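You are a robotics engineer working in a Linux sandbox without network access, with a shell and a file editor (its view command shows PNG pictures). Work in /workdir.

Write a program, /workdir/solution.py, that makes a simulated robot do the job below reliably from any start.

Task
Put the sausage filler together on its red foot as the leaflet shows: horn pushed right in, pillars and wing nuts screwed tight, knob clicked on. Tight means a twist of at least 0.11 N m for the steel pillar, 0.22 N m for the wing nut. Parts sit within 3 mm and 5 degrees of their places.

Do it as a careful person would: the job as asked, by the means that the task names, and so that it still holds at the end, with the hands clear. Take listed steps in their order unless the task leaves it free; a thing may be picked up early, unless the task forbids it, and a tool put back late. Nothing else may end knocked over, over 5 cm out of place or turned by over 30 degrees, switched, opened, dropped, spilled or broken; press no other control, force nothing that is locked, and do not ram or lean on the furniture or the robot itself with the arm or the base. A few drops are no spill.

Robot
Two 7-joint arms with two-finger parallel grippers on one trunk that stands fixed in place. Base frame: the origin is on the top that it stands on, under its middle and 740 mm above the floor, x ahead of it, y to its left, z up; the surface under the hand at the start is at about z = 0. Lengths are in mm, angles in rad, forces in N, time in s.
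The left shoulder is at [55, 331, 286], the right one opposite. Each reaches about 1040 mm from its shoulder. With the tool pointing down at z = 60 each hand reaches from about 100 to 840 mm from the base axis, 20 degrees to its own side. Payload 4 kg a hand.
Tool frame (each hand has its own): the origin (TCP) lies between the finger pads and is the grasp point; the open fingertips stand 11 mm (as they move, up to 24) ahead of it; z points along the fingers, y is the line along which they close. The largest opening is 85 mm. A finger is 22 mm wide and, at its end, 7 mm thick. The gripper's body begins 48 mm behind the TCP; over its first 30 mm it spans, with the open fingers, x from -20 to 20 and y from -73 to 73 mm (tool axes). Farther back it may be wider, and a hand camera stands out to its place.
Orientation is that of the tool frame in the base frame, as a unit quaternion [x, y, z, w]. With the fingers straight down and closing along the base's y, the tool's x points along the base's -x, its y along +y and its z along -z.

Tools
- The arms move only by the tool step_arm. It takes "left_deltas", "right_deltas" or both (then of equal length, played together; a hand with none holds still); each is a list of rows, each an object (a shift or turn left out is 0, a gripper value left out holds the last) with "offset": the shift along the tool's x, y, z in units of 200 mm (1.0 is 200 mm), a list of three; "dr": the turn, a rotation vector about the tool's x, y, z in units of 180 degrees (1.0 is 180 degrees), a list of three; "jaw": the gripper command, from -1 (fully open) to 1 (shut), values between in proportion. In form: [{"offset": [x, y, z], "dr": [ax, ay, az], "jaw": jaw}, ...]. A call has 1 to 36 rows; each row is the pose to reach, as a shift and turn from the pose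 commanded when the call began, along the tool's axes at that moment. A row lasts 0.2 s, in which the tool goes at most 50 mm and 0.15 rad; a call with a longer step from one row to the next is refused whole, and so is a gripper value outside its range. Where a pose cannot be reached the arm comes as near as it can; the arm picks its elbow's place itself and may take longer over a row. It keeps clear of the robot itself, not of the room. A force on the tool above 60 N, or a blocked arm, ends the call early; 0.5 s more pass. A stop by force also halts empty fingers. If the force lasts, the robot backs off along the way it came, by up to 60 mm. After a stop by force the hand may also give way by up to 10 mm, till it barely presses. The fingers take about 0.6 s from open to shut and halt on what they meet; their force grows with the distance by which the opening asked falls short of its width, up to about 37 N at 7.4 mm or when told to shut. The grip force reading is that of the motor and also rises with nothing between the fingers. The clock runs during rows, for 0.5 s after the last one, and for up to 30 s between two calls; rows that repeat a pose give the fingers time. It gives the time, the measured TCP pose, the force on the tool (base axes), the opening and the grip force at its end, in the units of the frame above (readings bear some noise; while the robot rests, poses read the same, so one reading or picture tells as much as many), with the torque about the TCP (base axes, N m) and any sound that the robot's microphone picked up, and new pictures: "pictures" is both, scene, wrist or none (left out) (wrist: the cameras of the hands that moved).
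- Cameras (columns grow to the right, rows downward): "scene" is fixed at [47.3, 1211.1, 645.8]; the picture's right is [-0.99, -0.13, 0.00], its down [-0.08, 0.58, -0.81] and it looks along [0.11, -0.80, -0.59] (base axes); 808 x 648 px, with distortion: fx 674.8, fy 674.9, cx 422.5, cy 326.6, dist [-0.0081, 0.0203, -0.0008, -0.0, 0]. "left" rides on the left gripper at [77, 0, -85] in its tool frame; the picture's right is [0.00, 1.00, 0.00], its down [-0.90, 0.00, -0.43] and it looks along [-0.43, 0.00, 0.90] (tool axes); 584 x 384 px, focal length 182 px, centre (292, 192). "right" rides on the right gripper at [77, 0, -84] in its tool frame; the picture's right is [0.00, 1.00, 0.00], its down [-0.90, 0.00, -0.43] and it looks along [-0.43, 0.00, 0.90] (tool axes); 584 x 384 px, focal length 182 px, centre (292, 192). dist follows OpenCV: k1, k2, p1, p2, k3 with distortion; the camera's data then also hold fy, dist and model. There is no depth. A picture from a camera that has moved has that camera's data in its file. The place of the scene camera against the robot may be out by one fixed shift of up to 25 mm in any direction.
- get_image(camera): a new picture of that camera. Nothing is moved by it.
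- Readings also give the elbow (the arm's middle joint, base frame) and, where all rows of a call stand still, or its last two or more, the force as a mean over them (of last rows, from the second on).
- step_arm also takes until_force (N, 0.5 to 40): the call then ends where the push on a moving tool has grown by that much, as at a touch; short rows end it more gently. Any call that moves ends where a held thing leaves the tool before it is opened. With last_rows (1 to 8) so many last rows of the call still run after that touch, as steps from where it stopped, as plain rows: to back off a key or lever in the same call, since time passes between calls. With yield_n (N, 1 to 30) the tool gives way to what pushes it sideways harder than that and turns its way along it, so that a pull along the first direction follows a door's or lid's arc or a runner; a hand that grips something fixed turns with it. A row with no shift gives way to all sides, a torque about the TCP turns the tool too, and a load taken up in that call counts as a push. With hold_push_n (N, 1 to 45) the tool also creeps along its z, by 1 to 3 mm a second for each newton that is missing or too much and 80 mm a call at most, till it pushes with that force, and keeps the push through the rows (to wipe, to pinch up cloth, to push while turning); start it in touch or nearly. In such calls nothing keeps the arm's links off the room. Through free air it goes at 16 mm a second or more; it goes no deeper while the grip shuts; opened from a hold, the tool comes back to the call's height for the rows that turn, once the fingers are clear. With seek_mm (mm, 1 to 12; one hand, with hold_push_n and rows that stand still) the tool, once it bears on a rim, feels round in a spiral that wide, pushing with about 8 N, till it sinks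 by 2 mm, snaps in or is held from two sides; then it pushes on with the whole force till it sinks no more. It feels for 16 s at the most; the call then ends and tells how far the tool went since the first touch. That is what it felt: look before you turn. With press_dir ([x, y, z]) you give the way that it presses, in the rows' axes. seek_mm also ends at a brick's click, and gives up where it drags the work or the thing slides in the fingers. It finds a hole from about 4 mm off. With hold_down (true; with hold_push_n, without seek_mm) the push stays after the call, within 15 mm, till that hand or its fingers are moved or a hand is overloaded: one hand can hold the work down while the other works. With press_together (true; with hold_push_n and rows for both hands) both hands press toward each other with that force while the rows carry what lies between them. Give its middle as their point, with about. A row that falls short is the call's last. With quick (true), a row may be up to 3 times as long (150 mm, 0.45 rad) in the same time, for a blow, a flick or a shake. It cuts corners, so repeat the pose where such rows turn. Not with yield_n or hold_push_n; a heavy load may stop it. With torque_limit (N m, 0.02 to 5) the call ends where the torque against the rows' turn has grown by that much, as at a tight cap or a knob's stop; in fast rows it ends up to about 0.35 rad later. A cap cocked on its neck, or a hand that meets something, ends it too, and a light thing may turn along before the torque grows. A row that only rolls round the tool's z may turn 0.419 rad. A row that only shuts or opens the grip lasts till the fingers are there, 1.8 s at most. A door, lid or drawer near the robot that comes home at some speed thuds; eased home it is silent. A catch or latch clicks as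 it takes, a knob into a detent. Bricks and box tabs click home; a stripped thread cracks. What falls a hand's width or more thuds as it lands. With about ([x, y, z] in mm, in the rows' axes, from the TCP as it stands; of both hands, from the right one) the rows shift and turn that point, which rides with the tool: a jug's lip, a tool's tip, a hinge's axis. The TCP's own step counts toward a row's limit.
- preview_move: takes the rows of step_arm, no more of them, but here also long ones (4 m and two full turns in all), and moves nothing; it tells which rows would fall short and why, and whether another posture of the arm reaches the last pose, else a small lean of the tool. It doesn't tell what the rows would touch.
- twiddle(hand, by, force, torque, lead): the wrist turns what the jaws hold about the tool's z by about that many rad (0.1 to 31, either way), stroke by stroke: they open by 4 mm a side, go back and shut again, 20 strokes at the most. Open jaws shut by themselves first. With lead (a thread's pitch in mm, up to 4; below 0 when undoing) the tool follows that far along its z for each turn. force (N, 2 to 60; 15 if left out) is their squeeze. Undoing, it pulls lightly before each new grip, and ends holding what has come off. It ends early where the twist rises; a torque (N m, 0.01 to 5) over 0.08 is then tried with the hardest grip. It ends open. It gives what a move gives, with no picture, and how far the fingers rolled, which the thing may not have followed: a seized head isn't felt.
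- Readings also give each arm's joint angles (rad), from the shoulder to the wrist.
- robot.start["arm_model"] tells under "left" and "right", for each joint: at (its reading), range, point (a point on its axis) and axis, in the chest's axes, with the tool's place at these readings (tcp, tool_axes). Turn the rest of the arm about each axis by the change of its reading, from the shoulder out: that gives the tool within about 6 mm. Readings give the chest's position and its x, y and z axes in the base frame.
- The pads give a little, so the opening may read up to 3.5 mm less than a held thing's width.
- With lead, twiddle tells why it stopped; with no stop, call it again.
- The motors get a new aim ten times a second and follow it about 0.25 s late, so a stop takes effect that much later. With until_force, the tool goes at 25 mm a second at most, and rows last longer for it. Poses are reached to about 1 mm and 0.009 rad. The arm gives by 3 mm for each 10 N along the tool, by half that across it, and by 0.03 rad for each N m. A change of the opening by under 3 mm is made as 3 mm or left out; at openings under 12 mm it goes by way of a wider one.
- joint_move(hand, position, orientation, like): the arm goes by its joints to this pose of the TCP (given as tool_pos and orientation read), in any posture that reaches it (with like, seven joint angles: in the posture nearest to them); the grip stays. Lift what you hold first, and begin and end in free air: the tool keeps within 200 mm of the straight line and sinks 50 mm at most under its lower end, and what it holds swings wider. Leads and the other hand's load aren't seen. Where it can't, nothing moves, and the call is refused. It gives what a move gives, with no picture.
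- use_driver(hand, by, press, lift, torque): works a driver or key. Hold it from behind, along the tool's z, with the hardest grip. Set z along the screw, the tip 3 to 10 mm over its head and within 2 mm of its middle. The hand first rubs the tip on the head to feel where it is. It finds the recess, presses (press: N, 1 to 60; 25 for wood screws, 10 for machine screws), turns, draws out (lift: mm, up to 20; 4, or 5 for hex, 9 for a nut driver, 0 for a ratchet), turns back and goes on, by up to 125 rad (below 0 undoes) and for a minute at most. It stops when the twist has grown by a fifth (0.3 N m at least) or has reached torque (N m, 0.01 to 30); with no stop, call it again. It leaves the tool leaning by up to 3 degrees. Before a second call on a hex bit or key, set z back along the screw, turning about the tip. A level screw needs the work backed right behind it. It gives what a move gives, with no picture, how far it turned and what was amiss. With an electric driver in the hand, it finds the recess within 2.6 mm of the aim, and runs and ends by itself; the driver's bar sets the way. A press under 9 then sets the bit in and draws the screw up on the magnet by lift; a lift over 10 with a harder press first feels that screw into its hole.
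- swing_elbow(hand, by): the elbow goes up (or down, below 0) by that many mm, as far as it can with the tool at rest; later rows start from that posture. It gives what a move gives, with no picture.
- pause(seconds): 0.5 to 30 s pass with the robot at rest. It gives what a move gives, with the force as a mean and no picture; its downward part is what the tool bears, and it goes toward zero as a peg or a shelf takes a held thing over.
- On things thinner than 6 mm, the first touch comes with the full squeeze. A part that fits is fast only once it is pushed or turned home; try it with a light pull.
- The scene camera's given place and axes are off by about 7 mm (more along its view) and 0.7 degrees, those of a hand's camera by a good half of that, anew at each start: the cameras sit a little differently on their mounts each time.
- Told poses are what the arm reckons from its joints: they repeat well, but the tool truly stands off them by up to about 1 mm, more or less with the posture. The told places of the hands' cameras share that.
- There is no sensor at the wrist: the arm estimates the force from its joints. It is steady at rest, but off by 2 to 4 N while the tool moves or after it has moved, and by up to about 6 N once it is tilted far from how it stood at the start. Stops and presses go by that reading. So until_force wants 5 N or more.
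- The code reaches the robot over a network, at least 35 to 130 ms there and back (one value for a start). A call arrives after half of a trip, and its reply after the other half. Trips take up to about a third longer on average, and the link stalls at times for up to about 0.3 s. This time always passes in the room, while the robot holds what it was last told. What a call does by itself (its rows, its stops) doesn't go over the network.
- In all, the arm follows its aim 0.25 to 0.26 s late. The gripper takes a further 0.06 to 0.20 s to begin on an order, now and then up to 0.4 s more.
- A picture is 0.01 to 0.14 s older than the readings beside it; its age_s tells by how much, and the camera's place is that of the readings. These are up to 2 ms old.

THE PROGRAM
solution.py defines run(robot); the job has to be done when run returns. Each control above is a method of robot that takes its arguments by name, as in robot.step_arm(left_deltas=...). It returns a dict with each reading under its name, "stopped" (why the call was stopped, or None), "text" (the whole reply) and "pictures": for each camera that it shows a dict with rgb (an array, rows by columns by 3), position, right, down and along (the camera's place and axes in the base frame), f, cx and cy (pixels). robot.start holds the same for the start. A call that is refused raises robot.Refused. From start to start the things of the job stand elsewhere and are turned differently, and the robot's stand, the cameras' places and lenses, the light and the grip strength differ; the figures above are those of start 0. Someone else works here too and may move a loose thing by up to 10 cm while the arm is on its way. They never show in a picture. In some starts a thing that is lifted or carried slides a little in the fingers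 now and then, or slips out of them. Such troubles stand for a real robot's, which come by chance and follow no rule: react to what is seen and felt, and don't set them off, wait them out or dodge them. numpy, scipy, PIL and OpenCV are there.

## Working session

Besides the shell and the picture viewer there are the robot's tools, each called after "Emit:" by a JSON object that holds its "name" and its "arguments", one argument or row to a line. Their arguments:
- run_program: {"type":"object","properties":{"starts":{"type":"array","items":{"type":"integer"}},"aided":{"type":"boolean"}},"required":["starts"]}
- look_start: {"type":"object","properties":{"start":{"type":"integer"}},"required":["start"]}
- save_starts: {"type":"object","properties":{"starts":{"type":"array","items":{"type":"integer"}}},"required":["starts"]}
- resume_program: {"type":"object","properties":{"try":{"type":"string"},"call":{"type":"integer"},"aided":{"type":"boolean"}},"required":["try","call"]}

Start 0 reads:
t: 0.0
left_tool_pos: [62.3, 677.1, 325.8]
left_orientation: [0.0, 1.0, 0.0, 0.0]
left_ft_force: [0.0, 0.0, 0.0]
left_wrist_torque: [0.0, 0.0, 0.0]
left_width: 85.1
left_gripper_force: 0.0
left_joint angles: [-1.459, 0.094, 0.122, 1.702, -0.012, 1.347, -1.559]
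left_elbow: [59.1, 370.1, 704.9]
right_tool_pos: [375.7, 10.5, 329.2]
right_orientation: [0.0, 1.0, 0.0, 0.0]
right_ft_force: [0.0, 0.0, 0.0]
right_wrist_torque: [0.0, 0.0, 0.0]
right_width: 85.1
right_gripper_force: 0.0
right_joint angles: [0.894, 0.368, 0.112, 1.328, -0.04, 1.447, 2.356]
right_elbow: [159.8, -215.0, 677.9]
chest position: [0.0, 0.1, 285.9]
chest axes: [[1.0, -0.0004, 0.0], [0.0004, 1.0, 0.0], [0.0, 0.0, 1.0]]
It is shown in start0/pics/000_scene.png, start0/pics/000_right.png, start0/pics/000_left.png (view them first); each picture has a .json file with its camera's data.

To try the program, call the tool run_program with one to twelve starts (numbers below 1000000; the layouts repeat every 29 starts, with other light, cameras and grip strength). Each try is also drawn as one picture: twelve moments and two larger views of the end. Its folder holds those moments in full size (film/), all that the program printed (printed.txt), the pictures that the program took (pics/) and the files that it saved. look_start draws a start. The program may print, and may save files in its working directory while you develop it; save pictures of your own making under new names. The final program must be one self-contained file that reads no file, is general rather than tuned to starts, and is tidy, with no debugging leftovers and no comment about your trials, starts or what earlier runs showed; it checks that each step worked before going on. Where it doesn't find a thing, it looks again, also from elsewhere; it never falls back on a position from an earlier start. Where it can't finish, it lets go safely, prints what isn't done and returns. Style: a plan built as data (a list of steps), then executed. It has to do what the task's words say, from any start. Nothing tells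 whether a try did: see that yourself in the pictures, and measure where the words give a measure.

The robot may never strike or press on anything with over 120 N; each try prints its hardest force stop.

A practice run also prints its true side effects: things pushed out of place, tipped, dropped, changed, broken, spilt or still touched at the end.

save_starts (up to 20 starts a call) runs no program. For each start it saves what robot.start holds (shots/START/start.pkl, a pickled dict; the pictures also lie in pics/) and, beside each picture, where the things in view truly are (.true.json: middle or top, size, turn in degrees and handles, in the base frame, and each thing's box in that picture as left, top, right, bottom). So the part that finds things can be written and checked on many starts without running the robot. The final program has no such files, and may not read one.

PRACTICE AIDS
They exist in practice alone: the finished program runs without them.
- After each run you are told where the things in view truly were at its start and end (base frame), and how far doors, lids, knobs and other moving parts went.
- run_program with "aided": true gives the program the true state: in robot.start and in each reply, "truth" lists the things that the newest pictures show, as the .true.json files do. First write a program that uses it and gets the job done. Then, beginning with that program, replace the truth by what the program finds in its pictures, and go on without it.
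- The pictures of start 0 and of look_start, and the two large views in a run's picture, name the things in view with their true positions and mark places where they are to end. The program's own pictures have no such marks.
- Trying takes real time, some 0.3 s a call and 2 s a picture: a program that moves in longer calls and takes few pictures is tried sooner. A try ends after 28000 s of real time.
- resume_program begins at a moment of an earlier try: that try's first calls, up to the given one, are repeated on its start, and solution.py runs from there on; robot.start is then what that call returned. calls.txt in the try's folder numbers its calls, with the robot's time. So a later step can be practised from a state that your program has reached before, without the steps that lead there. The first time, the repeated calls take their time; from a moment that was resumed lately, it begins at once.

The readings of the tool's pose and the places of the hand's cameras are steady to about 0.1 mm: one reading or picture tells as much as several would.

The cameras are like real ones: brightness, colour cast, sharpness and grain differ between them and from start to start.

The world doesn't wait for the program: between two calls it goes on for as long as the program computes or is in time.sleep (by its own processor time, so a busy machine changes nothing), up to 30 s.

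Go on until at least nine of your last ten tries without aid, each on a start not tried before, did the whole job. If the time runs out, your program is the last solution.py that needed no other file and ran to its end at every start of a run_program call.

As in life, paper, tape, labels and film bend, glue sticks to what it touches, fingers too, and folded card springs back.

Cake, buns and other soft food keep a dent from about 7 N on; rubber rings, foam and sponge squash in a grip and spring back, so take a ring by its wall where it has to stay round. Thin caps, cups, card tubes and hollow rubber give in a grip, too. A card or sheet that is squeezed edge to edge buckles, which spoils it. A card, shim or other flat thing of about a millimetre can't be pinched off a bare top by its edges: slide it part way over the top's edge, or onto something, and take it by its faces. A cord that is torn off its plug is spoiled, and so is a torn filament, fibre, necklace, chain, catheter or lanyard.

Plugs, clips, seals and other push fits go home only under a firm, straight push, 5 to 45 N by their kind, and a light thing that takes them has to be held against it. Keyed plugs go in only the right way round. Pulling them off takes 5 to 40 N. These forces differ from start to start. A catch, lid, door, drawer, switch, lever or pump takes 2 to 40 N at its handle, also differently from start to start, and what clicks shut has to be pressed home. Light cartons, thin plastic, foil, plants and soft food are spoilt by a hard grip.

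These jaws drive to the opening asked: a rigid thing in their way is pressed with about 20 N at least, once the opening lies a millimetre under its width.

```bash
cd /workdir; ls -laR . | head -50; cat start0/pics/*.json; nproc; free -g; python3 -V; python3 -c "import cv2, scipy, numpy; print(cv2.__version__, scipy.__version__, numpy.__version__)"
```

```text
.:
total 16
drwxr-xr-x  4 agent agent 4096 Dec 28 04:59 .
drwxr-xr-x 22 root  root  4096 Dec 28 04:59 ..
drwxr-xr-x  2 agent agent 4096 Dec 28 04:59 pics
drwxr-xr-x  3 agent agent 4096 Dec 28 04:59 start0

./pics:
total 8
drwxr-xr-x 2 agent agent 4096 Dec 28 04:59 .
drwxr-xr-x 4 agent agent 4096 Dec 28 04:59 ..

./start0:
total 12
drwxr-xr-x 3 agent agent 4096 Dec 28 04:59 .
drwxr-xr-x 4 agent agent 4096 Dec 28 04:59 ..
drwxr-xr-x 2 agent agent 4096 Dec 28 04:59 pics

./start0/pics:
total 1556
drwxr-xr-x 2 agent agent   4096 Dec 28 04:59 .
drwxr-xr-x 3 agent agent   4096 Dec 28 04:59 ..
-rw-r--r-- 1 agent agent    191 Jan  1  1970 000_left.json
-rw-r--r-- 1 agent agent 305615 Jan  1  1970 000_left.png
-rw-r--r-- 1 agent agent    189 Jan  1  1970 000_right.json
-rw-r--r-- 1 agent agent 386341 Jan  1  1970 000_right.png
-rw-r--r-- 1 agent agent    273 Jan  1  1970 000_scene.json
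-rw-r--r-- 1 agent agent 875003 Jan  1  1970 000_scene.png
{"position": [-13.7, 677.0, 410.2], "right": [-0.0002, 1.0, 0.0002], "down": [0.9031, 0.0002, 0.4294], "along": [0.4294, 0.0002, -0.9031], "f": 182.0, "cx": 292.0, "cy": 192.0, "age_s": 0.03}{"position": [298.5, 9.8, 413.0], "right": [0.0001, 1.0, -0.0004], "down": [0.903, 0.0002, 0.4296], "along": [0.4296, -0.0004, -0.903], "f": 182.0, "cx": 292.0, "cy": 192.0, "age_s": 0.028}{"position": [47.3, 1211.1, 645.8], "right": [-0.9913, -0.1317, 0.0], "down": [-0.0773, 0.5823, -0.8093], "along": [0.1066, -0.8022, -0.5874], "f": 674.8, "cx": 422.5, "cy": 326.6, "fy": 674.9, "dist": [-0.0081, 0.0203, -0.0008, -0.0, 0], "model": "radial", "age_s": 0.091}2
               total        used        free      shared  buff/cache   available
Mem:               3           0           3           0           0           3
Swap:              0           0           0
Python 3.13.15
4.12.0 1.16.1 2.3.5
```

View /workdir/start0/pics/000_scene.png

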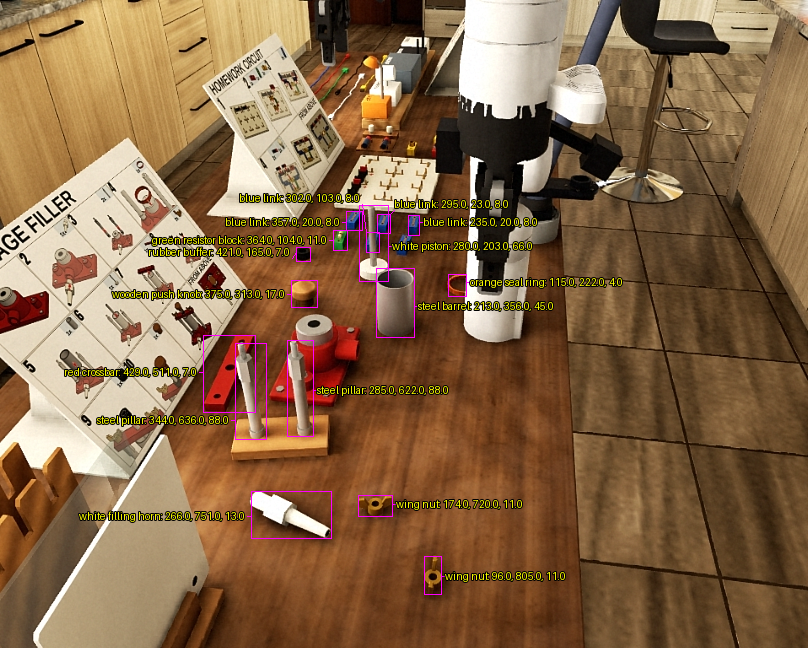

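View /workdir/start0/pics/000_right.png

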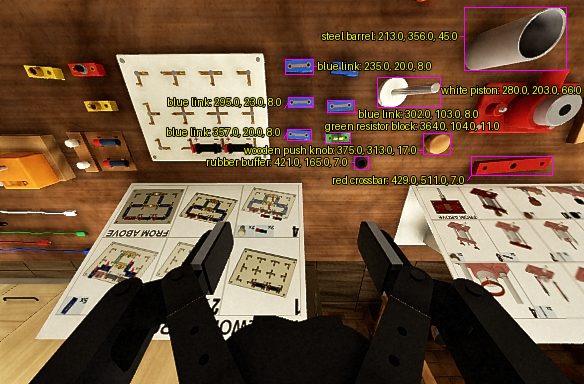

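View /workdir/start0/pics/000_left.png

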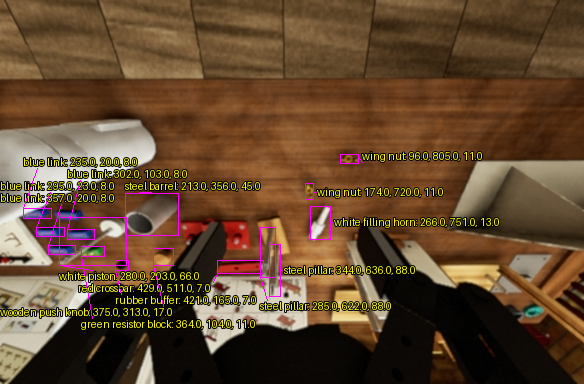

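Emit:
{"name": "save_starts", "arguments": {
  "starts": [0,1,2,3,4,5,6,7,8,9,10,11,12,13,14,15,16,17,18,19]
}}

```text
shots/0: start.pkl, pics/000_scene.true.json, pics/000_right.true.json, pics/000_left.true.json
shots/1: start.pkl, pics/000_scene.true.json, pics/000_right.true.json, pics/000_left.true.json
shots/2: start.pkl, pics/000_scene.true.json, pics/000_right.true.json, pics/000_left.true.json
shots/3: start.pkl, pics/000_scene.true.json, pics/000_right.true.json, pics/000_left.true.json
shots/4: start.pkl, pics/000_scene.true.json, pics/000_right.true.json, pics/000_left.true.json
shots/5: start.pkl, pics/000_scene.true.json, pics/000_right.true.json, pics/000_left.true.json
shots/6: start.pkl, pics/000_scene.true.json, pics/000_right.true.json, pics/000_left.true.json
shots/7: start.pkl, pics/000_scene.true.json, pics/000_right.true.json, pics/000_left.true.json
shots/8: start.pkl, pics/000_scene.true.json, pics/000_right.true.json, pics/000_left.true.json
shots/9: start.pkl, pics/000_scene.true.json, pics/000_right.true.json, pics/000_left.true.json
shots/10: start.pkl, pics/000_scene.true.json, pics/000_right.true.json, pics/000_left.true.json
shots/11: start.pkl, pics/000_scene.true.json, pics/000_right.true.json, pics/000_left.true.json
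shots/12: start.pkl, pics/000_scene.true.json, pics/000_right.true.json, pics/000_left.true.json
shots/13: start.pkl, pics/000_scene.true.json, pics/000_right.true.json, pics/000_left.true.json
shots/14: start.pkl, pics/000_scene.true.json, pics/000_right.true.json, pics/000_left.true.json
shots/15: start.pkl, pics/000_scene.true.json, pics/000_right.true.json, pics/000_left.true.json
shots/16: start.pkl, pics/000_scene.true.json, pics/000_right.true.json, pics/000_left.true.json
shots/17: start.pkl, pics/000_scene.true.json, pics/000_right.true.json, pics/000_left.true.json
shots/18: start.pkl, pics/000_scene.true.json, pics/000_right.true.json, pics/000_left.true.json
shots/19: start.pkl, pics/000_scene.true.json, pics/000_right.true.json, pics/000_left.true.json
```

Emit:
{"name": "look_start", "arguments": {
  "start": 1
}}

```text
t: 0.0
left_tool_pos: [467.9, 458.6, 348.7]
left_orientation: [0.0, 1.0, 0.0, 0.001]
left_ft_force: [0.0, 0.0, 0.0]
left_wrist_torque: [0.0, 0.0, 0.0]
left_width: 85.3
left_gripper_force: 0.0
left_joint angles: [0.353, 0.36, 0.974, 1.422, -0.295, 1.513, -2.534]
left_elbow: [206.0, 284.9, 678.0]
right_tool_pos: [376.1, -5.1, 309.9]
right_orientation: [0.0, 1.0, 0.0, 0.0]
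right_ft_force: [0.0, 0.0, 0.0]
right_wrist_torque: [0.0, 0.0, 0.0]
right_width: 85.3
right_gripper_force: 0.0
right_joint angles: [0.787, 0.353, -0.012, 1.415, 0.005, 1.374, 2.342]
right_elbow: [166.0, -231.1, 681.0]
chest position: [0.0, 0.2, 285.8]
chest axes: [[1.0, 0.0, 0.0], [0.0, 1.0, 0.0], [0.0, 0.0, 1.0]]
pictures: runs/002_start1/pics/000_scene.png, runs/002_start1/pics/000_right.png, runs/002_start1/pics/000_left.png
```

```bash
cd /workdir; ls -R shots/0 runs; cat shots/0/pics/000_scene.true.json; echo; cat shots/0/pics/000_left.true.json; python3 -c "
import pickle
d=pickle.load(open('shots/0/start.pkl','rb'))
for k,v in d.items():
    if k=='pictures':
        for c,p in v.items(): print(c,{a:(b if a!='rgb' else b.shape) for a,b in p.items()})
    else: print(k,v)
"
```

```text
runs:
002_start1

runs/002_start1:
pics

runs/002_start1/pics:
000_left.json
000_left.png
000_right.json
000_right.png
000_scene.json
000_scene.png

shots/0:
pics
start.pkl

shots/0/pics:
000_left.json
000_left.png
000_left.true.json
000_right.json
000_right.png
000_right.true.json
000_scene.json
000_scene.png
000_scene.true.json
{"time_s": 0.0, "things": [{"name": "orange seal ring", "centre": [115.0, 222.0, 4.0], "size": [60.0, 60.0, 8.0], "yaw": 111.0, "tilt": 0, "foot_top_z": [0.0, 8.0], "box": [448, 274, 466, 296]}, {"name": "steel barrel", "centre": [213.0, 356.0, 45.0], "size": [58.0, 58.0, 90.0], "yaw": -95.0, "tilt": 0, "foot_top_z": [0.0, 90.0], "box": [376, 268, 414, 337]}, {"name": "white piston", "centre": [280.0, 203.0, 66.0], "size": [51.0, 51.0, 132.0], "yaw": 38.0, "tilt": 0, "foot_top_z": [0.0, 132.0], "box": [359, 205, 388, 281]}, {"name": "red crossbar", "centre": [429.0, 511.0, 7.0], "size": [156.0, 28.0, 14.0], "yaw": 95.0, "tilt": 0, "foot_top_z": [0.0, 14.0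], "box": [203, 335, 255, 412]}, {"name": "rubber buffer", "centre": [421.0, 165.0, 7.0], "size": [26.0, 26.0, 14.0], "yaw": 131.0, "tilt": 0, "foot_top_z": [0.0, 14.0], "box": [296, 247, 310, 261]}, {"name": "white filling horn", "centre": [266.0, 751.0, 13.0], "size": [29.0, 25.0, 102.0], "yaw": -110.0, "tilt": 90, "foot_top_z": [0.0, 25.0], "box": [251, 491, 331, 538]}, {"name": "steel pillar", "centre": [285.0, 622.0, 88.0], "size": [19.0, 20.0, 144.0], "yaw": -77.0, "tilt": 0, "foot_top_z": [16.0, 161.0], "box": [287, 340, 313, 436]}, {"name": "steel pillar", "centre": [344.0, 636.0, 88.0], "size": [19.0, 20.0, 144.0], "yaw": -77.0, "tilt": 0, "foot_top_z": [16.0, 161.0], "box": [235, 343, 266, 439]}, {"name": "wing nut", "centre": [96.0, 805.0, 11.0], "size": [38.0, 18.0, 21.0], "yaw": 90.0, "tilt": 0, "foot_top_z": [0.0, 21.0], "box": [424, 556, 441, 594]}, {"name": "wing nut", "centre": [174.0, 720.0, 11.0], "size": [38.0, 18.0, 21.0], "yaw": -165.0, "tilt": 0, "foot_top_z": [0.0, 21.0], "box": [358, 495, 392, 516]}, {"name": "wooden push knob", "centre": [375.0, 313.0, 17.0], "size": [42.0, 42.0, 33.0], "yaw": 147.0, "tilt": 0, "foot_top_z": [0.0, 33.0], "box": [291, 280, 317, 307]}, {"name": "blue link", "centre": [357.0, 20.0, 8.0], "size": [50.0, 18.0, 16.0], "yaw": -94.0, "tilt": 0, "foot_top_z": [0.0, 16.0], "box": [346, 211, 362, 230]}, {"name": "blue link", "centre": [295.0, 23.0, 8.0], "size": [50.0, 18.0, 16.0], "yaw": -89.0, "tilt": 0, "foot_top_z": [0.0, 16.0], "box": [377, 214, 390, 233]}, {"name": "green resistor block", "centre": [364.0, 104.0, 11.0], "size": [50.0, 18.0, 23.0], "yaw": -87.0, "tilt": 0, "foot_top_z": [0.0, 23.0], "box": [333, 230, 347, 250]}, {"name": "blue link", "centre": [302.0, 103.0, 8.0], "size": [50.0, 18.0, 16.0], "yaw": -87.0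, "tilt": 0, "foot_top_z": [0.0, 16.0], "box": [366, 232, 379, 252]}, {"name": "blue link", "centre": [235.0, 20.0, 8.0], "size": [50.0, 18.0, 16.0], "yaw": -87.0, "tilt": 0, "foot_top_z": [0.0, 16.0], "box": [408, 215, 419, 235]}]}
{"time_s": 0.0, "things": [{"name": "orange seal ring", "centre": [115.0, 222.0, 4.0], "size": [60.0, 60.0, 8.0], "yaw": 111.0, "tilt": 0, "foot_top_z": [0.0, 8.0]}, {"name": "steel barrel", "centre": [213.0, 356.0, 45.0], "size": [58.0, 58.0, 90.0], "yaw": -95.0, "tilt": 0, "foot_top_z": [0.0, 90.0], "box": [125, 193, 178, 235]}, {"name": "white piston", "centre": [280.0, 203.0, 66.0], "size": [51.0, 51.0, 132.0], "yaw": 38.0, "tilt": 0, "foot_top_z": [0.0, 132.0], "box": [59, 217, 126, 265]}, {"name": "red crossbar", "centre": [429.0, 511.0, 7.0], "size": [156.0, 28.0, 14.0], "yaw": 95.0, "tilt": 0, "foot_top_z": [0.0, 14.0], "box": [217, 260, 263, 273]}, {"name": "rubber buffer", "centre": [421.0, 165.0, 7.0], "size": [26.0, 26.0, 14.0], "yaw": 131.0, "tilt": 0, "foot_top_z": [0.0, 14.0], "box": [115, 260, 128, 270]}, {"name": "white filling horn", "centre": [266.0, 751.0, 13.0], "size": [29.0, 25.0, 102.0], "yaw": -110.0, "tilt": 90, "foot_top_z": [0.0, 25.0], "box": [310, 206, 330, 239]}, {"name": "steel pillar", "centre": [285.0, 622.0, 88.0], "size": [19.0, 20.0, 144.0], "yaw": -77.0, "tilt": 0, "foot_top_z": [16.0, 161.0], "box": [260, 227, 275, 277]}, {"name": "steel pillar", "centre": [344.0, 636.0, 88.0], "size": [19.0, 20.0, 144.0], "yaw": -77.0, "tilt": 0, "foot_top_z": [16.0, 161.0], "box": [269, 244, 280, 296]}, {"name": "wing nut", "centre": [96.0, 805.0, 11.0], "size": [38.0, 18.0, 21.0], "yaw": 90.0, "tilt": 0, "foot_top_z": [0.0, 21.0], "box": [340, 154, 358, 163]}, {"name": "wing nut", "centre": [174.0, 720.0, 11.0], "size":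 [38.0, 18.0, 21.0], "yaw": -165.0, "tilt": 0, "foot_top_z": [0.0, 21.0], "box": [305, 183, 313, 199]}, {"name": "wooden push knob", "centre": [375.0, 313.0, 17.0], "size": [42.0, 42.0, 33.0], "yaw": 147.0, "tilt": 0, "foot_top_z": [0.0, 33.0], "box": [153, 248, 173, 265]}, {"name": "blue link", "centre": [357.0, 20.0, 8.0], "size": [50.0, 18.0, 16.0], "yaw": -94.0, "tilt": 0, "foot_top_z": [0.0, 16.0], "box": [48, 245, 75, 254]}, {"name": "blue link", "centre": [295.0, 23.0, 8.0], "size": [50.0, 18.0, 16.0], "yaw": -89.0, "tilt": 0, "foot_top_z": [0.0, 16.0], "box": [36, 227, 64, 236]}, {"name": "green resistor block", "centre": [364.0, 104.0, 11.0], "size": [50.0, 18.0, 23.0], "yaw": -87.0, "tilt": 0, "foot_top_z": [0.0, 23.0], "box": [81, 246, 104, 256]}, {"name": "blue link", "centre": [302.0, 103.0, 8.0], "size": [50.0, 18.0, 16.0], "yaw": -87.0, "tilt": 0, "foot_top_z": [0.0, 16.0], "box": [67, 229, 94, 239]}, {"name": "blue link", "centre": [235.0, 20.0, 8.0], "size": [50.0, 18.0, 16.0], "yaw": -87.0, "tilt": 0, "foot_top_z": [0.0, 16.0], "box": [23, 208, 51, 218]}]}stopped None
text t: 0.0
left_tool_pos: [62.3, 677.1, 325.8]
left_orientation: [0.0, 1.0, 0.0, 0.0]
left_ft_force: [0.0, 0.0, 0.0]
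left_wrist_torque: [0.0, 0.0, 0.0]
left_width: 85.1
left_gripper_force: 0.0
left_joint angles: [-1.459, 0.094, 0.122, 1.702, -0.012, 1.347, -1.559]
left_elbow: [59.1, 370.1, 704.9]
right_tool_pos: [375.7, 10.5, 329.2]
right_orientation: [0.0, 1.0, 0.0, 0.0]
right_ft_force: [0.0, 0.0, 0.0]
right_wrist_torque: [0.0, 0.0, 0.0]
right_width: 85.1
right_gripper_force: 0.0
right_joint angles: [0.894, 0.368, 0.112, 1.328, -0.04, 1.447, 2.356]
right_elbow: [159.8, -215.0, 677.9]
chest position: [0.0, 0.1, 285.9]
chest axes: [[1.0, -0.0004, 0.0], [0.0004, 1.0, 0.0], [0.0, 0.0, 1.0]]
t 0.0
left_tool_pos [62.3, 677.1, 325.8]
left_orientation [0.0, 1.0, 0.0, 0.0]
left_ft_force [0.0, 0.0, 0.0]
left_wrist_torque [0.0, 0.0, 0.0]
left_width 85.1
left_gripper_force 0.0
left_joint angles [-1.459, 0.094, 0.122, 1.702, -0.012, 1.347, -1.559]
left_elbow [59.1, 370.1, 704.9]
right_tool_pos [375.7, 10.5, 329.2]
right_orientation [0.0, 1.0, 0.0, 0.0]
right_ft_force [0.0, 0.0, 0.0]
right_wrist_torque [0.0, 0.0, 0.0]
right_width 85.1
right_gripper_force 0.0
right_joint angles [0.894, 0.368, 0.112, 1.328, -0.04, 1.447, 2.356]
right_elbow [159.8, -215.0, 677.9]
chest position [0.0, 0.1, 285.9]
chest axes [[1.0, -0.0004, 0.0], [0.0004, 1.0, 0.0], [0.0, 0.0, 1.0]]
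scene {'position': array([  47.3, 1211.1,  645.8]), 'right': array([-0.9913, -0.1317,  0.    ]), 'down': array([-0.0773,  0.5823, -0.8093]), 'along': array([ 0.1066, -0.8022, -0.5874]), 'f': 674.8, 'cx': 422.5, 'cy': 326.6, 'fy': 674.9, 'dist': array([-0.0081,  0.0203, -0.0008, -0.    ,  0.    ]), 'model': 'radial', 'age_s': 0.091, 'rgb': (648, 808, 3)}
right {'position': array([298.5,   9.8, 413. ]), 'right': array([ 1.e-04,  1.e+00, -4.e-04]), 'down': array([9.030e-01, 2.000e-04, 4.296e-01]), 'along': array([ 4.296e-01, -4.000e-04, -9.030e-01]), 'f': 182.0, 'cx': 292.0, 'cy': 192.0, 'age_s': 0.028, 'rgb': (384, 584, 3)}
left {'position': array([-13.7, 677. , 410.2]), 'right': array([-2.e-04,  1.e+00,  2.e-04]), 'down': array([9.031e-01, 2.000e-04, 4.294e-01]), 'along': array([ 4.294e-01,  2.000e-04, -9.031e-01]), 'f': 182.0, 'cx': 292.0, 'cy': 192.0, 'age_s': 0.03, 'rgb': (384, 584, 3)}
arm_model {'left': {'at': [-1.45892, 0.09338, 0.122, 1.701, -0.01169, 1.34792, -1.55893], 'range': [[-3.05433, 3.05433], [-2.19911, 2.19911], [-3.05433, 3.05433], [0.03491, 2.53073], [-3.05433, 3.05433], [-2.04204, 2.04204], [-3.05433, 3.05433]], 'point': [[60.0, 330.0, -128.3], [54.7, 330.6, 0.0], [50.5, 350.8, 209.5], [59.1, 370.4, 418.9], [63.0, 573.7, 372.8], [61.9, 677.0, 349.3], [62.1, 677.0, 181.9]], 'axis': [[0.0, 0.0, -1.0], [-0.9937, 0.1116, 0.0], [0.0104, 0.0927, 0.9956], [-0.9999, -0.0095, 0.0113], [-0.0118, 0.9752, -0.221], [-0.9999, -0.0121, -0.0001], [0.0001, 0.0001, -1.0]], 'slides': [False, False, False, False, False, False, False], 'tcp': [62.1, 677.0, 39.8], 'tool_axes': [[-1.0, -0.0003, -0.0001], [-0.0003, 1.0, 0.0001], [0.0001, 0.0001, -1.0]]}, 'right': {'at': [0.89361, 0.36896, 0.11083, 1.32854, -0.03979, 1.44635, 2.35637], 'range': [[-3.05433, 3.05433], [-2.19911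, 2.19911], [-3.05433, 3.05433], [0.03491, 2.53073], [-3.05433, 3.05433], [-2.04204, 2.04204], [-3.05433, 3.05433]], 'point': [[60.0, -330.0, -128.3], [64.2, -333.4, 0.0], [116.7, -278.2, 196.3], [159.7, -214.6, 392.2], [301.5, -63.9, 366.1], [375.7, 10.5, 352.9], [375.6, 10.6, 185.4]], 'axis': [[0.0, 0.0, 1.0], [-0.7794, 0.6265, 0.0], [-0.226, -0.2811, -0.9327], [-0.7099, 0.7031, -0.0399], [-0.7018, -0.7015, 0.1243], [-0.707, 0.7072, -0.0004], [-0.0002, 0.0005, 1.0]], 'slides': [False, False, False, False, False, False, False], 'tcp': [375.6, 10.5, 43.4], 'tool_axes': [[-1.0, 0.0, -0.0002], [0.0, 1.0, -0.0005], [0.0002, -0.0005, -1.0]]}}
```

View /workdir/runs/002_start1/pics/000_scene.png

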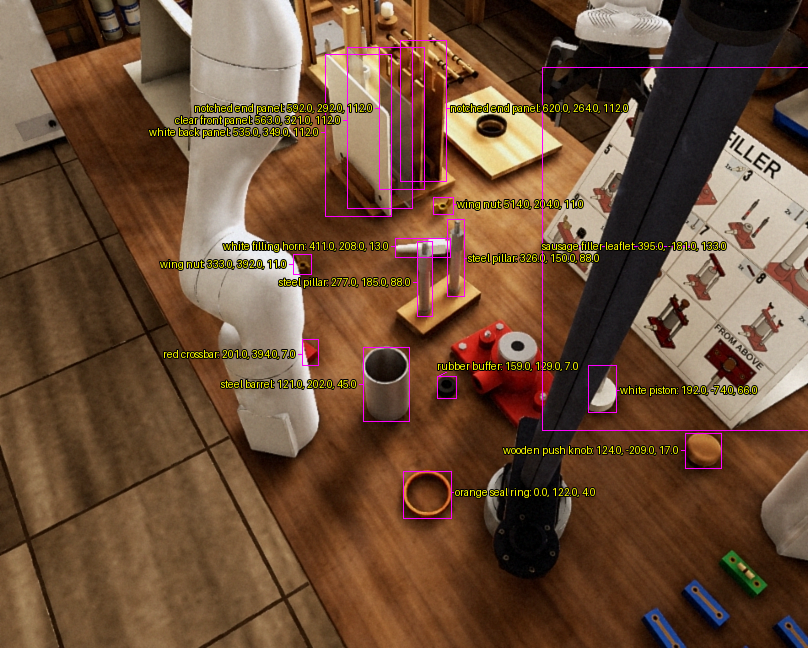

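Emit:
{"name": "save_starts", "arguments": {
  "starts": [20,21,22,23,24,25,26,27,28]
}}

```text
shots/20: start.pkl, pics/000_scene.true.json, pics/000_right.true.json, pics/000_left.true.json
shots/21: start.pkl, pics/000_scene.true.json, pics/000_right.true.json, pics/000_left.true.json
shots/22: start.pkl, pics/000_scene.true.json, pics/000_right.true.json, pics/000_left.true.json
shots/23: start.pkl, pics/000_scene.true.json, pics/000_right.true.json, pics/000_left.true.json
shots/24: start.pkl, pics/000_scene.true.json, pics/000_right.true.json, pics/000_left.true.json
shots/25: start.pkl, pics/000_scene.true.json, pics/000_right.true.json, pics/000_left.true.json
shots/26: start.pkl, pics/000_scene.true.json, pics/000_right.true.json, pics/000_left.true.json
shots/27: start.pkl, pics/000_scene.true.json, pics/000_right.true.json, pics/000_left.true.json
shots/28: start.pkl, pics/000_scene.true.json, pics/000_right.true.json, pics/000_left.true.json
```

```bash
cd /workdir; mkdir -p dev/out; cat > dev/sheet.py <<'E'
import cv2, numpy as np, sys
def sheet(files, cols, scale, out, labels=None):
    ims=[]
    for i,f in enumerate(files):
        im=cv2.imread(f) if isinstance(f,str) else f
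        im=cv2.resize(im,None,fx=scale,fy=scale,interpolation=cv2.INTER_AREA if scale<1 else cv2.INTER_CUBIC)
        if labels: cv2.putText(im,str(labels[i]),(5,20),cv2.FONT_HERSHEY_SIMPLEX,0.6,(0,255,0),2)
        ims.append(im)
    h=max(i.shape[0] for i in ims); w=max(i.shape[1] for i in ims)
    rows=(len(ims)+cols-1)//cols
    S=np.zeros((rows*h,cols*w,3),np.uint8)
    for i,im in enumerate(ims):
        S[(i//cols)*h:(i//cols)*h+im.shape[0],(i%cols)*w:(i%cols)*w+im.shape[1]]=im
    cv2.imwrite(out,S)
E
python3 -c "
import sys; sys.path.insert(0,'dev')
from sheet import *
for k in range(3):
    r=list(range(k*10,min(29,k*10+10)))
    sheet([f'shots/{i}/pics/000_scene.png' for i in r],4,0.6,f'dev/out/s{k}.png',r)
"
python3 - <<'E'
import json,pickle,numpy as np
names=['orange seal ring','steel barrel','white piston','red crossbar','rubber buffer','white filling horn','steel pillar','wing nut','wooden push knob']
allnames={}
for i in range(29):
    d=pickle.load(open(f'/workdir/shots/{i}/start.pkl','rb'))
    T={}
    for c in ['scene','left','right']:
        for t in json.load(open(f'/workdir/shots/{i}/pics/000_{c}.true.json'))['things']:
            T[(t['name'],tuple(t['centre']))]=t
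            allnames[t['name']]=t
    print(i,'L',d['left_tool_pos'],'R',d['right_tool_pos'],'cam',d['pictures']['scene']['position'], d['chest position'])
    print('   ',' '.join(f"{k[0].split()[-1]}({k[1][0]:.0f},{k[1][1]:.0f},{t['yaw']:.0f})" for k,t in T.items() if k[0] in names or 'sausage' in k[0] or 'foot' in k[0]))
print(list(allnames))
E
```

```text
0 L [62.3, 677.1, 325.8] R [375.7, 10.5, 329.2] cam [  47.3 1211.1  645.8] [0.0, 0.1, 285.9]
    ring(115,222,111) barrel(213,356,-95) piston(280,203,38) crossbar(429,511,95) buffer(421,165,131) horn(266,751,-110) pillar(285,622,-77) pillar(344,636,-77) nut(96,805,90) nut(174,720,-165) knob(375,313,147)
1 L [467.9, 458.6, 348.7] R [376.1, -5.1, 309.9] cam [-380.7   48.5  842. ] [0.0, 0.2, 285.8]
    ring(0,122,0) barrel(121,202,-163) piston(192,-74,173) crossbar(201,394,62) buffer(159,129,118) horn(411,208,-164) pillar(277,185,-125) pillar(326,150,-125) nut(333,392,-125) nut(514,204,133) knob(124,-209,108) leaflet(395,-181,-137)
2 L [459.2, 25.6, 377.3] R [409.4, -475.1, 376.6] cam [-188.9  327.3  695.4] [-0.1, -0.1, 285.8]
    ring(301,-291,140) barrel(162,-394,-155) piston(391,-197,45) crossbar(86,117,172) buffer(189,-151,143) horn(375,28,-78) pillar(198,-9,-51) pillar(245,29,-51) nut(223,109,-56) nut(402,147,-139) knob(540,-329,80) leaflet(583,-43,-79)
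3 L [170.2, 662.4, 324.1] R [375.9, 13.1, 322.4] cam [ -42.4 -267.5  648.9] [-0.0, -0.2, 285.8]
    ring(216,244,46) barrel(96,225,84) piston(187,444,154) crossbar(84,546,113) buffer(425,395,69) horn(323,608,-93) pillar(281,525,-77) pillar(339,538,-77) nut(200,573,111) nut(287,675,-150) knob(265,95,-130)
4 L [205.9, 780.8, 304.6] R [374.1, 38.1, 309.9] cam [-436.7 -557.4 1266.3] [0.1, 0.0, 285.6]
    ring(197,292,155) barrel(50,183,-124) piston(222,431,-15) crossbar(90,507,73) buffer(339,181,149) horn(235,624,-94) pillar(332,532,-90) pillar(392,531,-90) nut(288,681,-130) nut(406,701,-167) knob(398,163,-85)
5 L [542.3, -25.7, 308.0] R [454.5, -600.0, 271.7] cam [-10.4 257.  868.4] [0.0, 0.1, 286.0]
    ring(163,-337,77) barrel(352,-378,4) piston(195,-426,-49) crossbar(93,-118,143) buffer(179,-552,-41) horn(269,0,-88) pillar(296,-67,-88) pillar(356,-65,-88) nut(207,94,-106) nut(351,51,-9) knob(447,-522,50) leaflet(542,-222,-95)
6 L [414.2, 199.9, 330.6] R [446.7, -110.1, 303.2] cam [-257.5 -413.6  749.1] [0.0, -0.1, 285.8]
    ring(350,-174,-66) barrel(182,3,-58) piston(350,-59,-83) crossbar(224,185,80) buffer(431,51,-4) horn(270,323,-125) pillar(352,219,-94) pillar(411,215,-94) nut(173,397,56) nut(374,378,58) knob(457,-257,73) leaflet(575,25,-90)
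7 L [364.0, 94.7, 353.6] R [494.8, -432.1, 338.0] cam [-106.9 -103.7 1031.1] [-0.1, 0.0, 285.9]
    ring(166,-176,-114) barrel(127,-25,123) piston(398,-223,-36) crossbar(182,127,97) buffer(424,-92,13) horn(382,173,-77) pillar(341,91,-94) pillar(401,86,-94) nut(297,234,70) nut(439,245,77) knob(401,-314,4) leaflet(571,28,-89)
8 L [170.4, 662.5, 327.8] R [375.4, 32.2, 271.3] cam [ -23.7 -165.7  837.8] [0.0, 0.1, 285.7]
    ring(185,217,114) barrel(298,126,-130) piston(175,122,133) crossbar(145,405,97) buffer(524,67,-145) horn(340,647,-119) pillar(272,530,-106) pillar(330,514,-106) nut(206,609,125) nut(241,710,-30) knob(449,155,152)
9 L [410.3, 523.0, 362.0] R [370.4, 65.1, 290.9] cam [ -45.6 -235.3  849.3] [0.1, -0.0, 285.8]
    ring(189,-29,-140) barrel(340,-12,85) piston(449,226,-161) crossbar(113,184,-23) buffer(430,119,-127) horn(239,353,-59) pillar(342,323,-96) pillar(401,317,-96) nut(253,498,59) nut(317,487,62) knob(366,-112,99) leaflet(607,167,-86)
10 L [169.2, 662.3, 327.7] R [377.0, 7.8, 349.6] cam [-256.7 1058.6  624.7] [0.2, -0.0, 285.9]
    ring(114,178,49) barrel(332,91,12) piston(179,349,-65) crossbar(87,702,36) buffer(220,194,174) horn(312,611,-87) pillar(199,507,-71) pillar(255,526,-71) nut(128,581,80) nut(354,674,-16) knob(298,163,178)
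11 L [69.1, 805.6, 270.3] R [375.4, 27.2, 301.2] cam [-296.   966.8  722.1] [-0.0, -0.0, 285.8]
    ring(166,167,-130) barrel(122,510,-165) piston(37,212,-18) crossbar(203,449,-95) buffer(221,261,162) horn(284,612,-104) pillar(305,517,-82) pillar(364,526,-82) nut(179,643,51) nut(348,675,-86) knob(413,222,146)
12 L [417.6, 193.5, 371.9] R [505.2, -202.2, 274.5] cam [-102.1 -371.4  871.3] [0.2, -0.0, 285.8]
    ring(143,-87,-82) barrel(124,58,-129) piston(254,-111,-85) crossbar(167,294,-89) buffer(328,-100,166) horn(258,336,-86) pillar(341,227,-79) pillar(400,238,-79) nut(262,397,116) nut(515,370,-148) knob(377,-191,120) leaflet(600,50,-83)
13 L [541.8, -41.9, 282.4] R [410.4, -504.2, 306.9] cam [-88.5 276.9 828.2] [-0.0, 0.1, 285.8]
    ring(307,-383,-164) barrel(289,-285,-125) piston(150,-165,-70) crossbar(159,56,108) buffer(223,-129,-128) horn(319,108,-100) pillar(278,35,-91) pillar(338,34,-91) nut(306,169,-39) nut(445,104,-83) knob(370,-284,9) leaflet(573,-209,-90)
14 L [455.5, -61.3, 377.4] R [418.0, -467.2, 291.8] cam [ -30.9 -121.7 1003. ] [0.0, -0.1, 285.8]
    ring(181,-77,140) barrel(395,-81,-117) piston(240,-285,58) crossbar(93,178,124) buffer(414,-318,35) horn(393,-4,-92) pillar(175,35,-94) pillar(234,30,-94) nut(304,193,146) nut(515,129,168) knob(314,-395,-68) leaflet(570,-143,-92)
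15 L [542.7, -23.9, 303.1] R [472.4, -591.5, 299.2] cam [-58.1 415.3 733.7] [-0.0, 0.0, 285.9]
    ring(177,-432,-103) barrel(385,-114,-128) piston(297,-351,-173) crossbar(91,-175,-56) buffer(402,-298,57) horn(299,48,-88) pillar(324,-23,-85) pillar(384,-18,-85) nut(212,68,-142) nut(242,149,-94) knob(401,-416,-140) leaflet(593,-179,-89)
16 L [543.2, -20.8, 290.0] R [437.3, -611.8, 278.4] cam [-100.5  338.2  709.4] [-0.0, -0.2, 285.9]
    ring(164,-448,-4) barrel(184,-137,-112) piston(196,-216,89) crossbar(197,-350,-2) buffer(313,-386,-137) horn(202,-41,-67) pillar(319,-75,-98) pillar(379,-84,-98) nut(183,50,2) nut(430,43,-114) knob(459,-495,149) leaflet(569,-181,-91)
17 L [435.1, 451.7, 354.1] R [373.9, 44.0, 308.2] cam [-150.5 -214.4  842.6] [-0.0, 0.0, 285.9]
    ring(132,-10,-88) barrel(293,-15,151) piston(408,50,-128) crossbar(160,155,56) buffer(63,159,-73) horn(336,430,-80) pillar(340,326,-92) pillar(400,323,-92) nut(214,362,6) nut(438,417,21) knob(374,-80,-83) leaflet(582,152,-84)
18 L [460.0, -3.8, 378.4] R [456.7, -374.7, 328.8] cam [-525.3 -830.7  780.1] [-0.0, -0.0, 285.9]
    ring(142,-193,25) barrel(141,-91,-75) piston(205,-300,8) crossbar(150,134,-15) buffer(285,-308,-113) horn(335,198,-100) pillar(333,124,-93) pillar(393,120,-93) nut(321,261,-146) nut(453,200,79) knob(373,-191,-12) leaflet(581,-58,-88)
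19 L [368.6, -73.4, 353.8] R [414.2, -628.4, 276.1] cam [-615.9  371.9  788.5] [0.0, 0.1, 285.8]
    ring(197,-174,-84) barrel(237,-374,-106) piston(176,-553,-80) crossbar(90,-191,74) buffer(334,-337,-27) horn(192,-46,-64) pillar(314,-90,-83) pillar(374,-83,-83) nut(228,67,-99) nut(416,56,35) knob(352,-459,-62)
20 L [430.5, 469.2, 319.4] R [376.0, -22.5, 328.3] cam [-157.7 -442.1  585. ] [0.0, 0.0, 285.9]
    ring(394,89,-124) barrel(50,-100,-71) piston(242,19,150) crossbar(168,176,131) buffer(164,-56,3) horn(290,405,-91) pillar(343,333,-105) pillar(401,317,-105) nut(197,404,-124) nut(253,333,-84) knob(396,-57,118)
21 L [488.2, 238.8, 310.3] R [443.3, -122.5, 323.8] cam [-198.9 -356.8  822.5] [-0.1, -0.0, 285.8]
    ring(104,16,2) barrel(130,-135,-175) piston(173,-268,106) crossbar(114,187,107) buffer(345,-73,86) horn(297,290,-75) pillar(247,178,-88) pillar(307,180,-88) nut(192,329,112) nut(419,258,5) knob(240,-140,114) leaflet(527,-5,-99)
22 L [167.1, 662.1, 338.1] R [369.2, 72.0, 339.2] cam [ 128.  -138.8  868.8] [-0.0, -0.2, 285.8]
    ring(286,235,115) barrel(172,346,12) piston(183,151,-86) crossbar(59,669,30) buffer(451,516,67) horn(326,716,-88) pillar(301,638,-107) pillar(358,621,-107) nut(151,752,2) nut(429,800,-148) knob(363,315,-86)
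23 L [454.9, -66.0, 373.7] R [450.9, -613.9, 276.8] cam [-26.5 291.6 922.8] [-0.1, 0.1, 285.7]
    ring(202,-223,164) barrel(235,-367,-22) piston(179,-93,-145) crossbar(128,106,-79) buffer(344,-346,-162) horn(297,105,-93) pillar(252,38,-93) pillar(312,35,-93) nut(224,172,-177) nut(295,163,88) knob(492,-430,128) leaflet(523,-130,-103)
24 L [400.5, 467.8, 300.3] R [375.3, 23.9, 287.3] cam [-164.4 -366.1  682.1] [-0.2, -0.1, 285.7]
    ring(77,170,-47) barrel(188,167,114) piston(423,44,-71) crossbar(400,175,-113) buffer(302,10,-66) horn(236,325,-76) pillar(342,318,-84) pillar(401,324,-84) nut(349,463,104) nut(256,583,-144) knob(338,-75,-162) leaflet(584,176,-86)
25 L [457.4, 47.1, 368.3] R [436.9, -323.4, 332.1] cam [  -2.3 -482.5  895.2] [0.1, -0.1, 285.6]
    ring(54,-183,-85) barrel(176,-123,-35) piston(335,-188,168) crossbar(169,31,-120) buffer(144,-198,-80) horn(349,250,-81) pillar(335,128,-87) pillar(395,131,-87) nut(241,334,10) nut(202,180,-97) knob(329,-271,121) leaflet(581,-10,-78)
26 L [469.1, 490.3, 338.9] R [370.5, 65.8, 320.3] cam [-253.4 -402.7  675.1] [0.0, 0.0, 285.9]
    ring(169,-97,-81) barrel(325,-56,-180) piston(98,228,-96) crossbar(169,99,98) buffer(417,263,84) horn(201,417,-100) pillar(286,335,-99) pillar(345,326,-99) nut(230,481,-81) nut(329,470,2) knob(404,35,-129) leaflet(579,175,-94)
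27 L [543.3, -11.5, 285.2] R [401.2, -502.2, 335.9] cam [-190.7  387.4  686.6] [-0.1, -0.2, 285.8]
    ring(192,-300,-136) barrel(390,-139,-137) piston(106,-155,-88) crossbar(156,-4,-36) buffer(200,-187,45) horn(296,102,-96) pillar(343,-15,-100) pillar(402,-26,-100) nut(164,159,173) nut(423,75,-119) knob(330,-402,-100) leaflet(604,-165,-84)
28 L [542.5, -24.3, 297.0] R [498.1, -518.0, 296.6] cam [-644.  -678.7  978.8] [-0.0, -0.1, 285.8]
    ring(160,-382,146) barrel(181,16,-132) piston(110,-173,-48) crossbar(113,176,12) buffer(316,-232,-101) horn(330,246,-68) pillar(308,131,-119) pillar(360,102,-119) nut(130,245,-78) nut(258,313,156) knob(292,-290,-81) leaflet(563,32,-99)
['orange seal ring', 'steel barrel', 'white piston', 'red crossbar', 'rubber buffer', 'white filling horn', 'steel pillar', 'wing nut', 'wooden push knob', 'blue link', 'green resistor block', 'white back panel', 'sausage filler leaflet', 'clear front panel', 'notched end panel', 'pillar block', 'circuit leaflet', 'panel rack']
```

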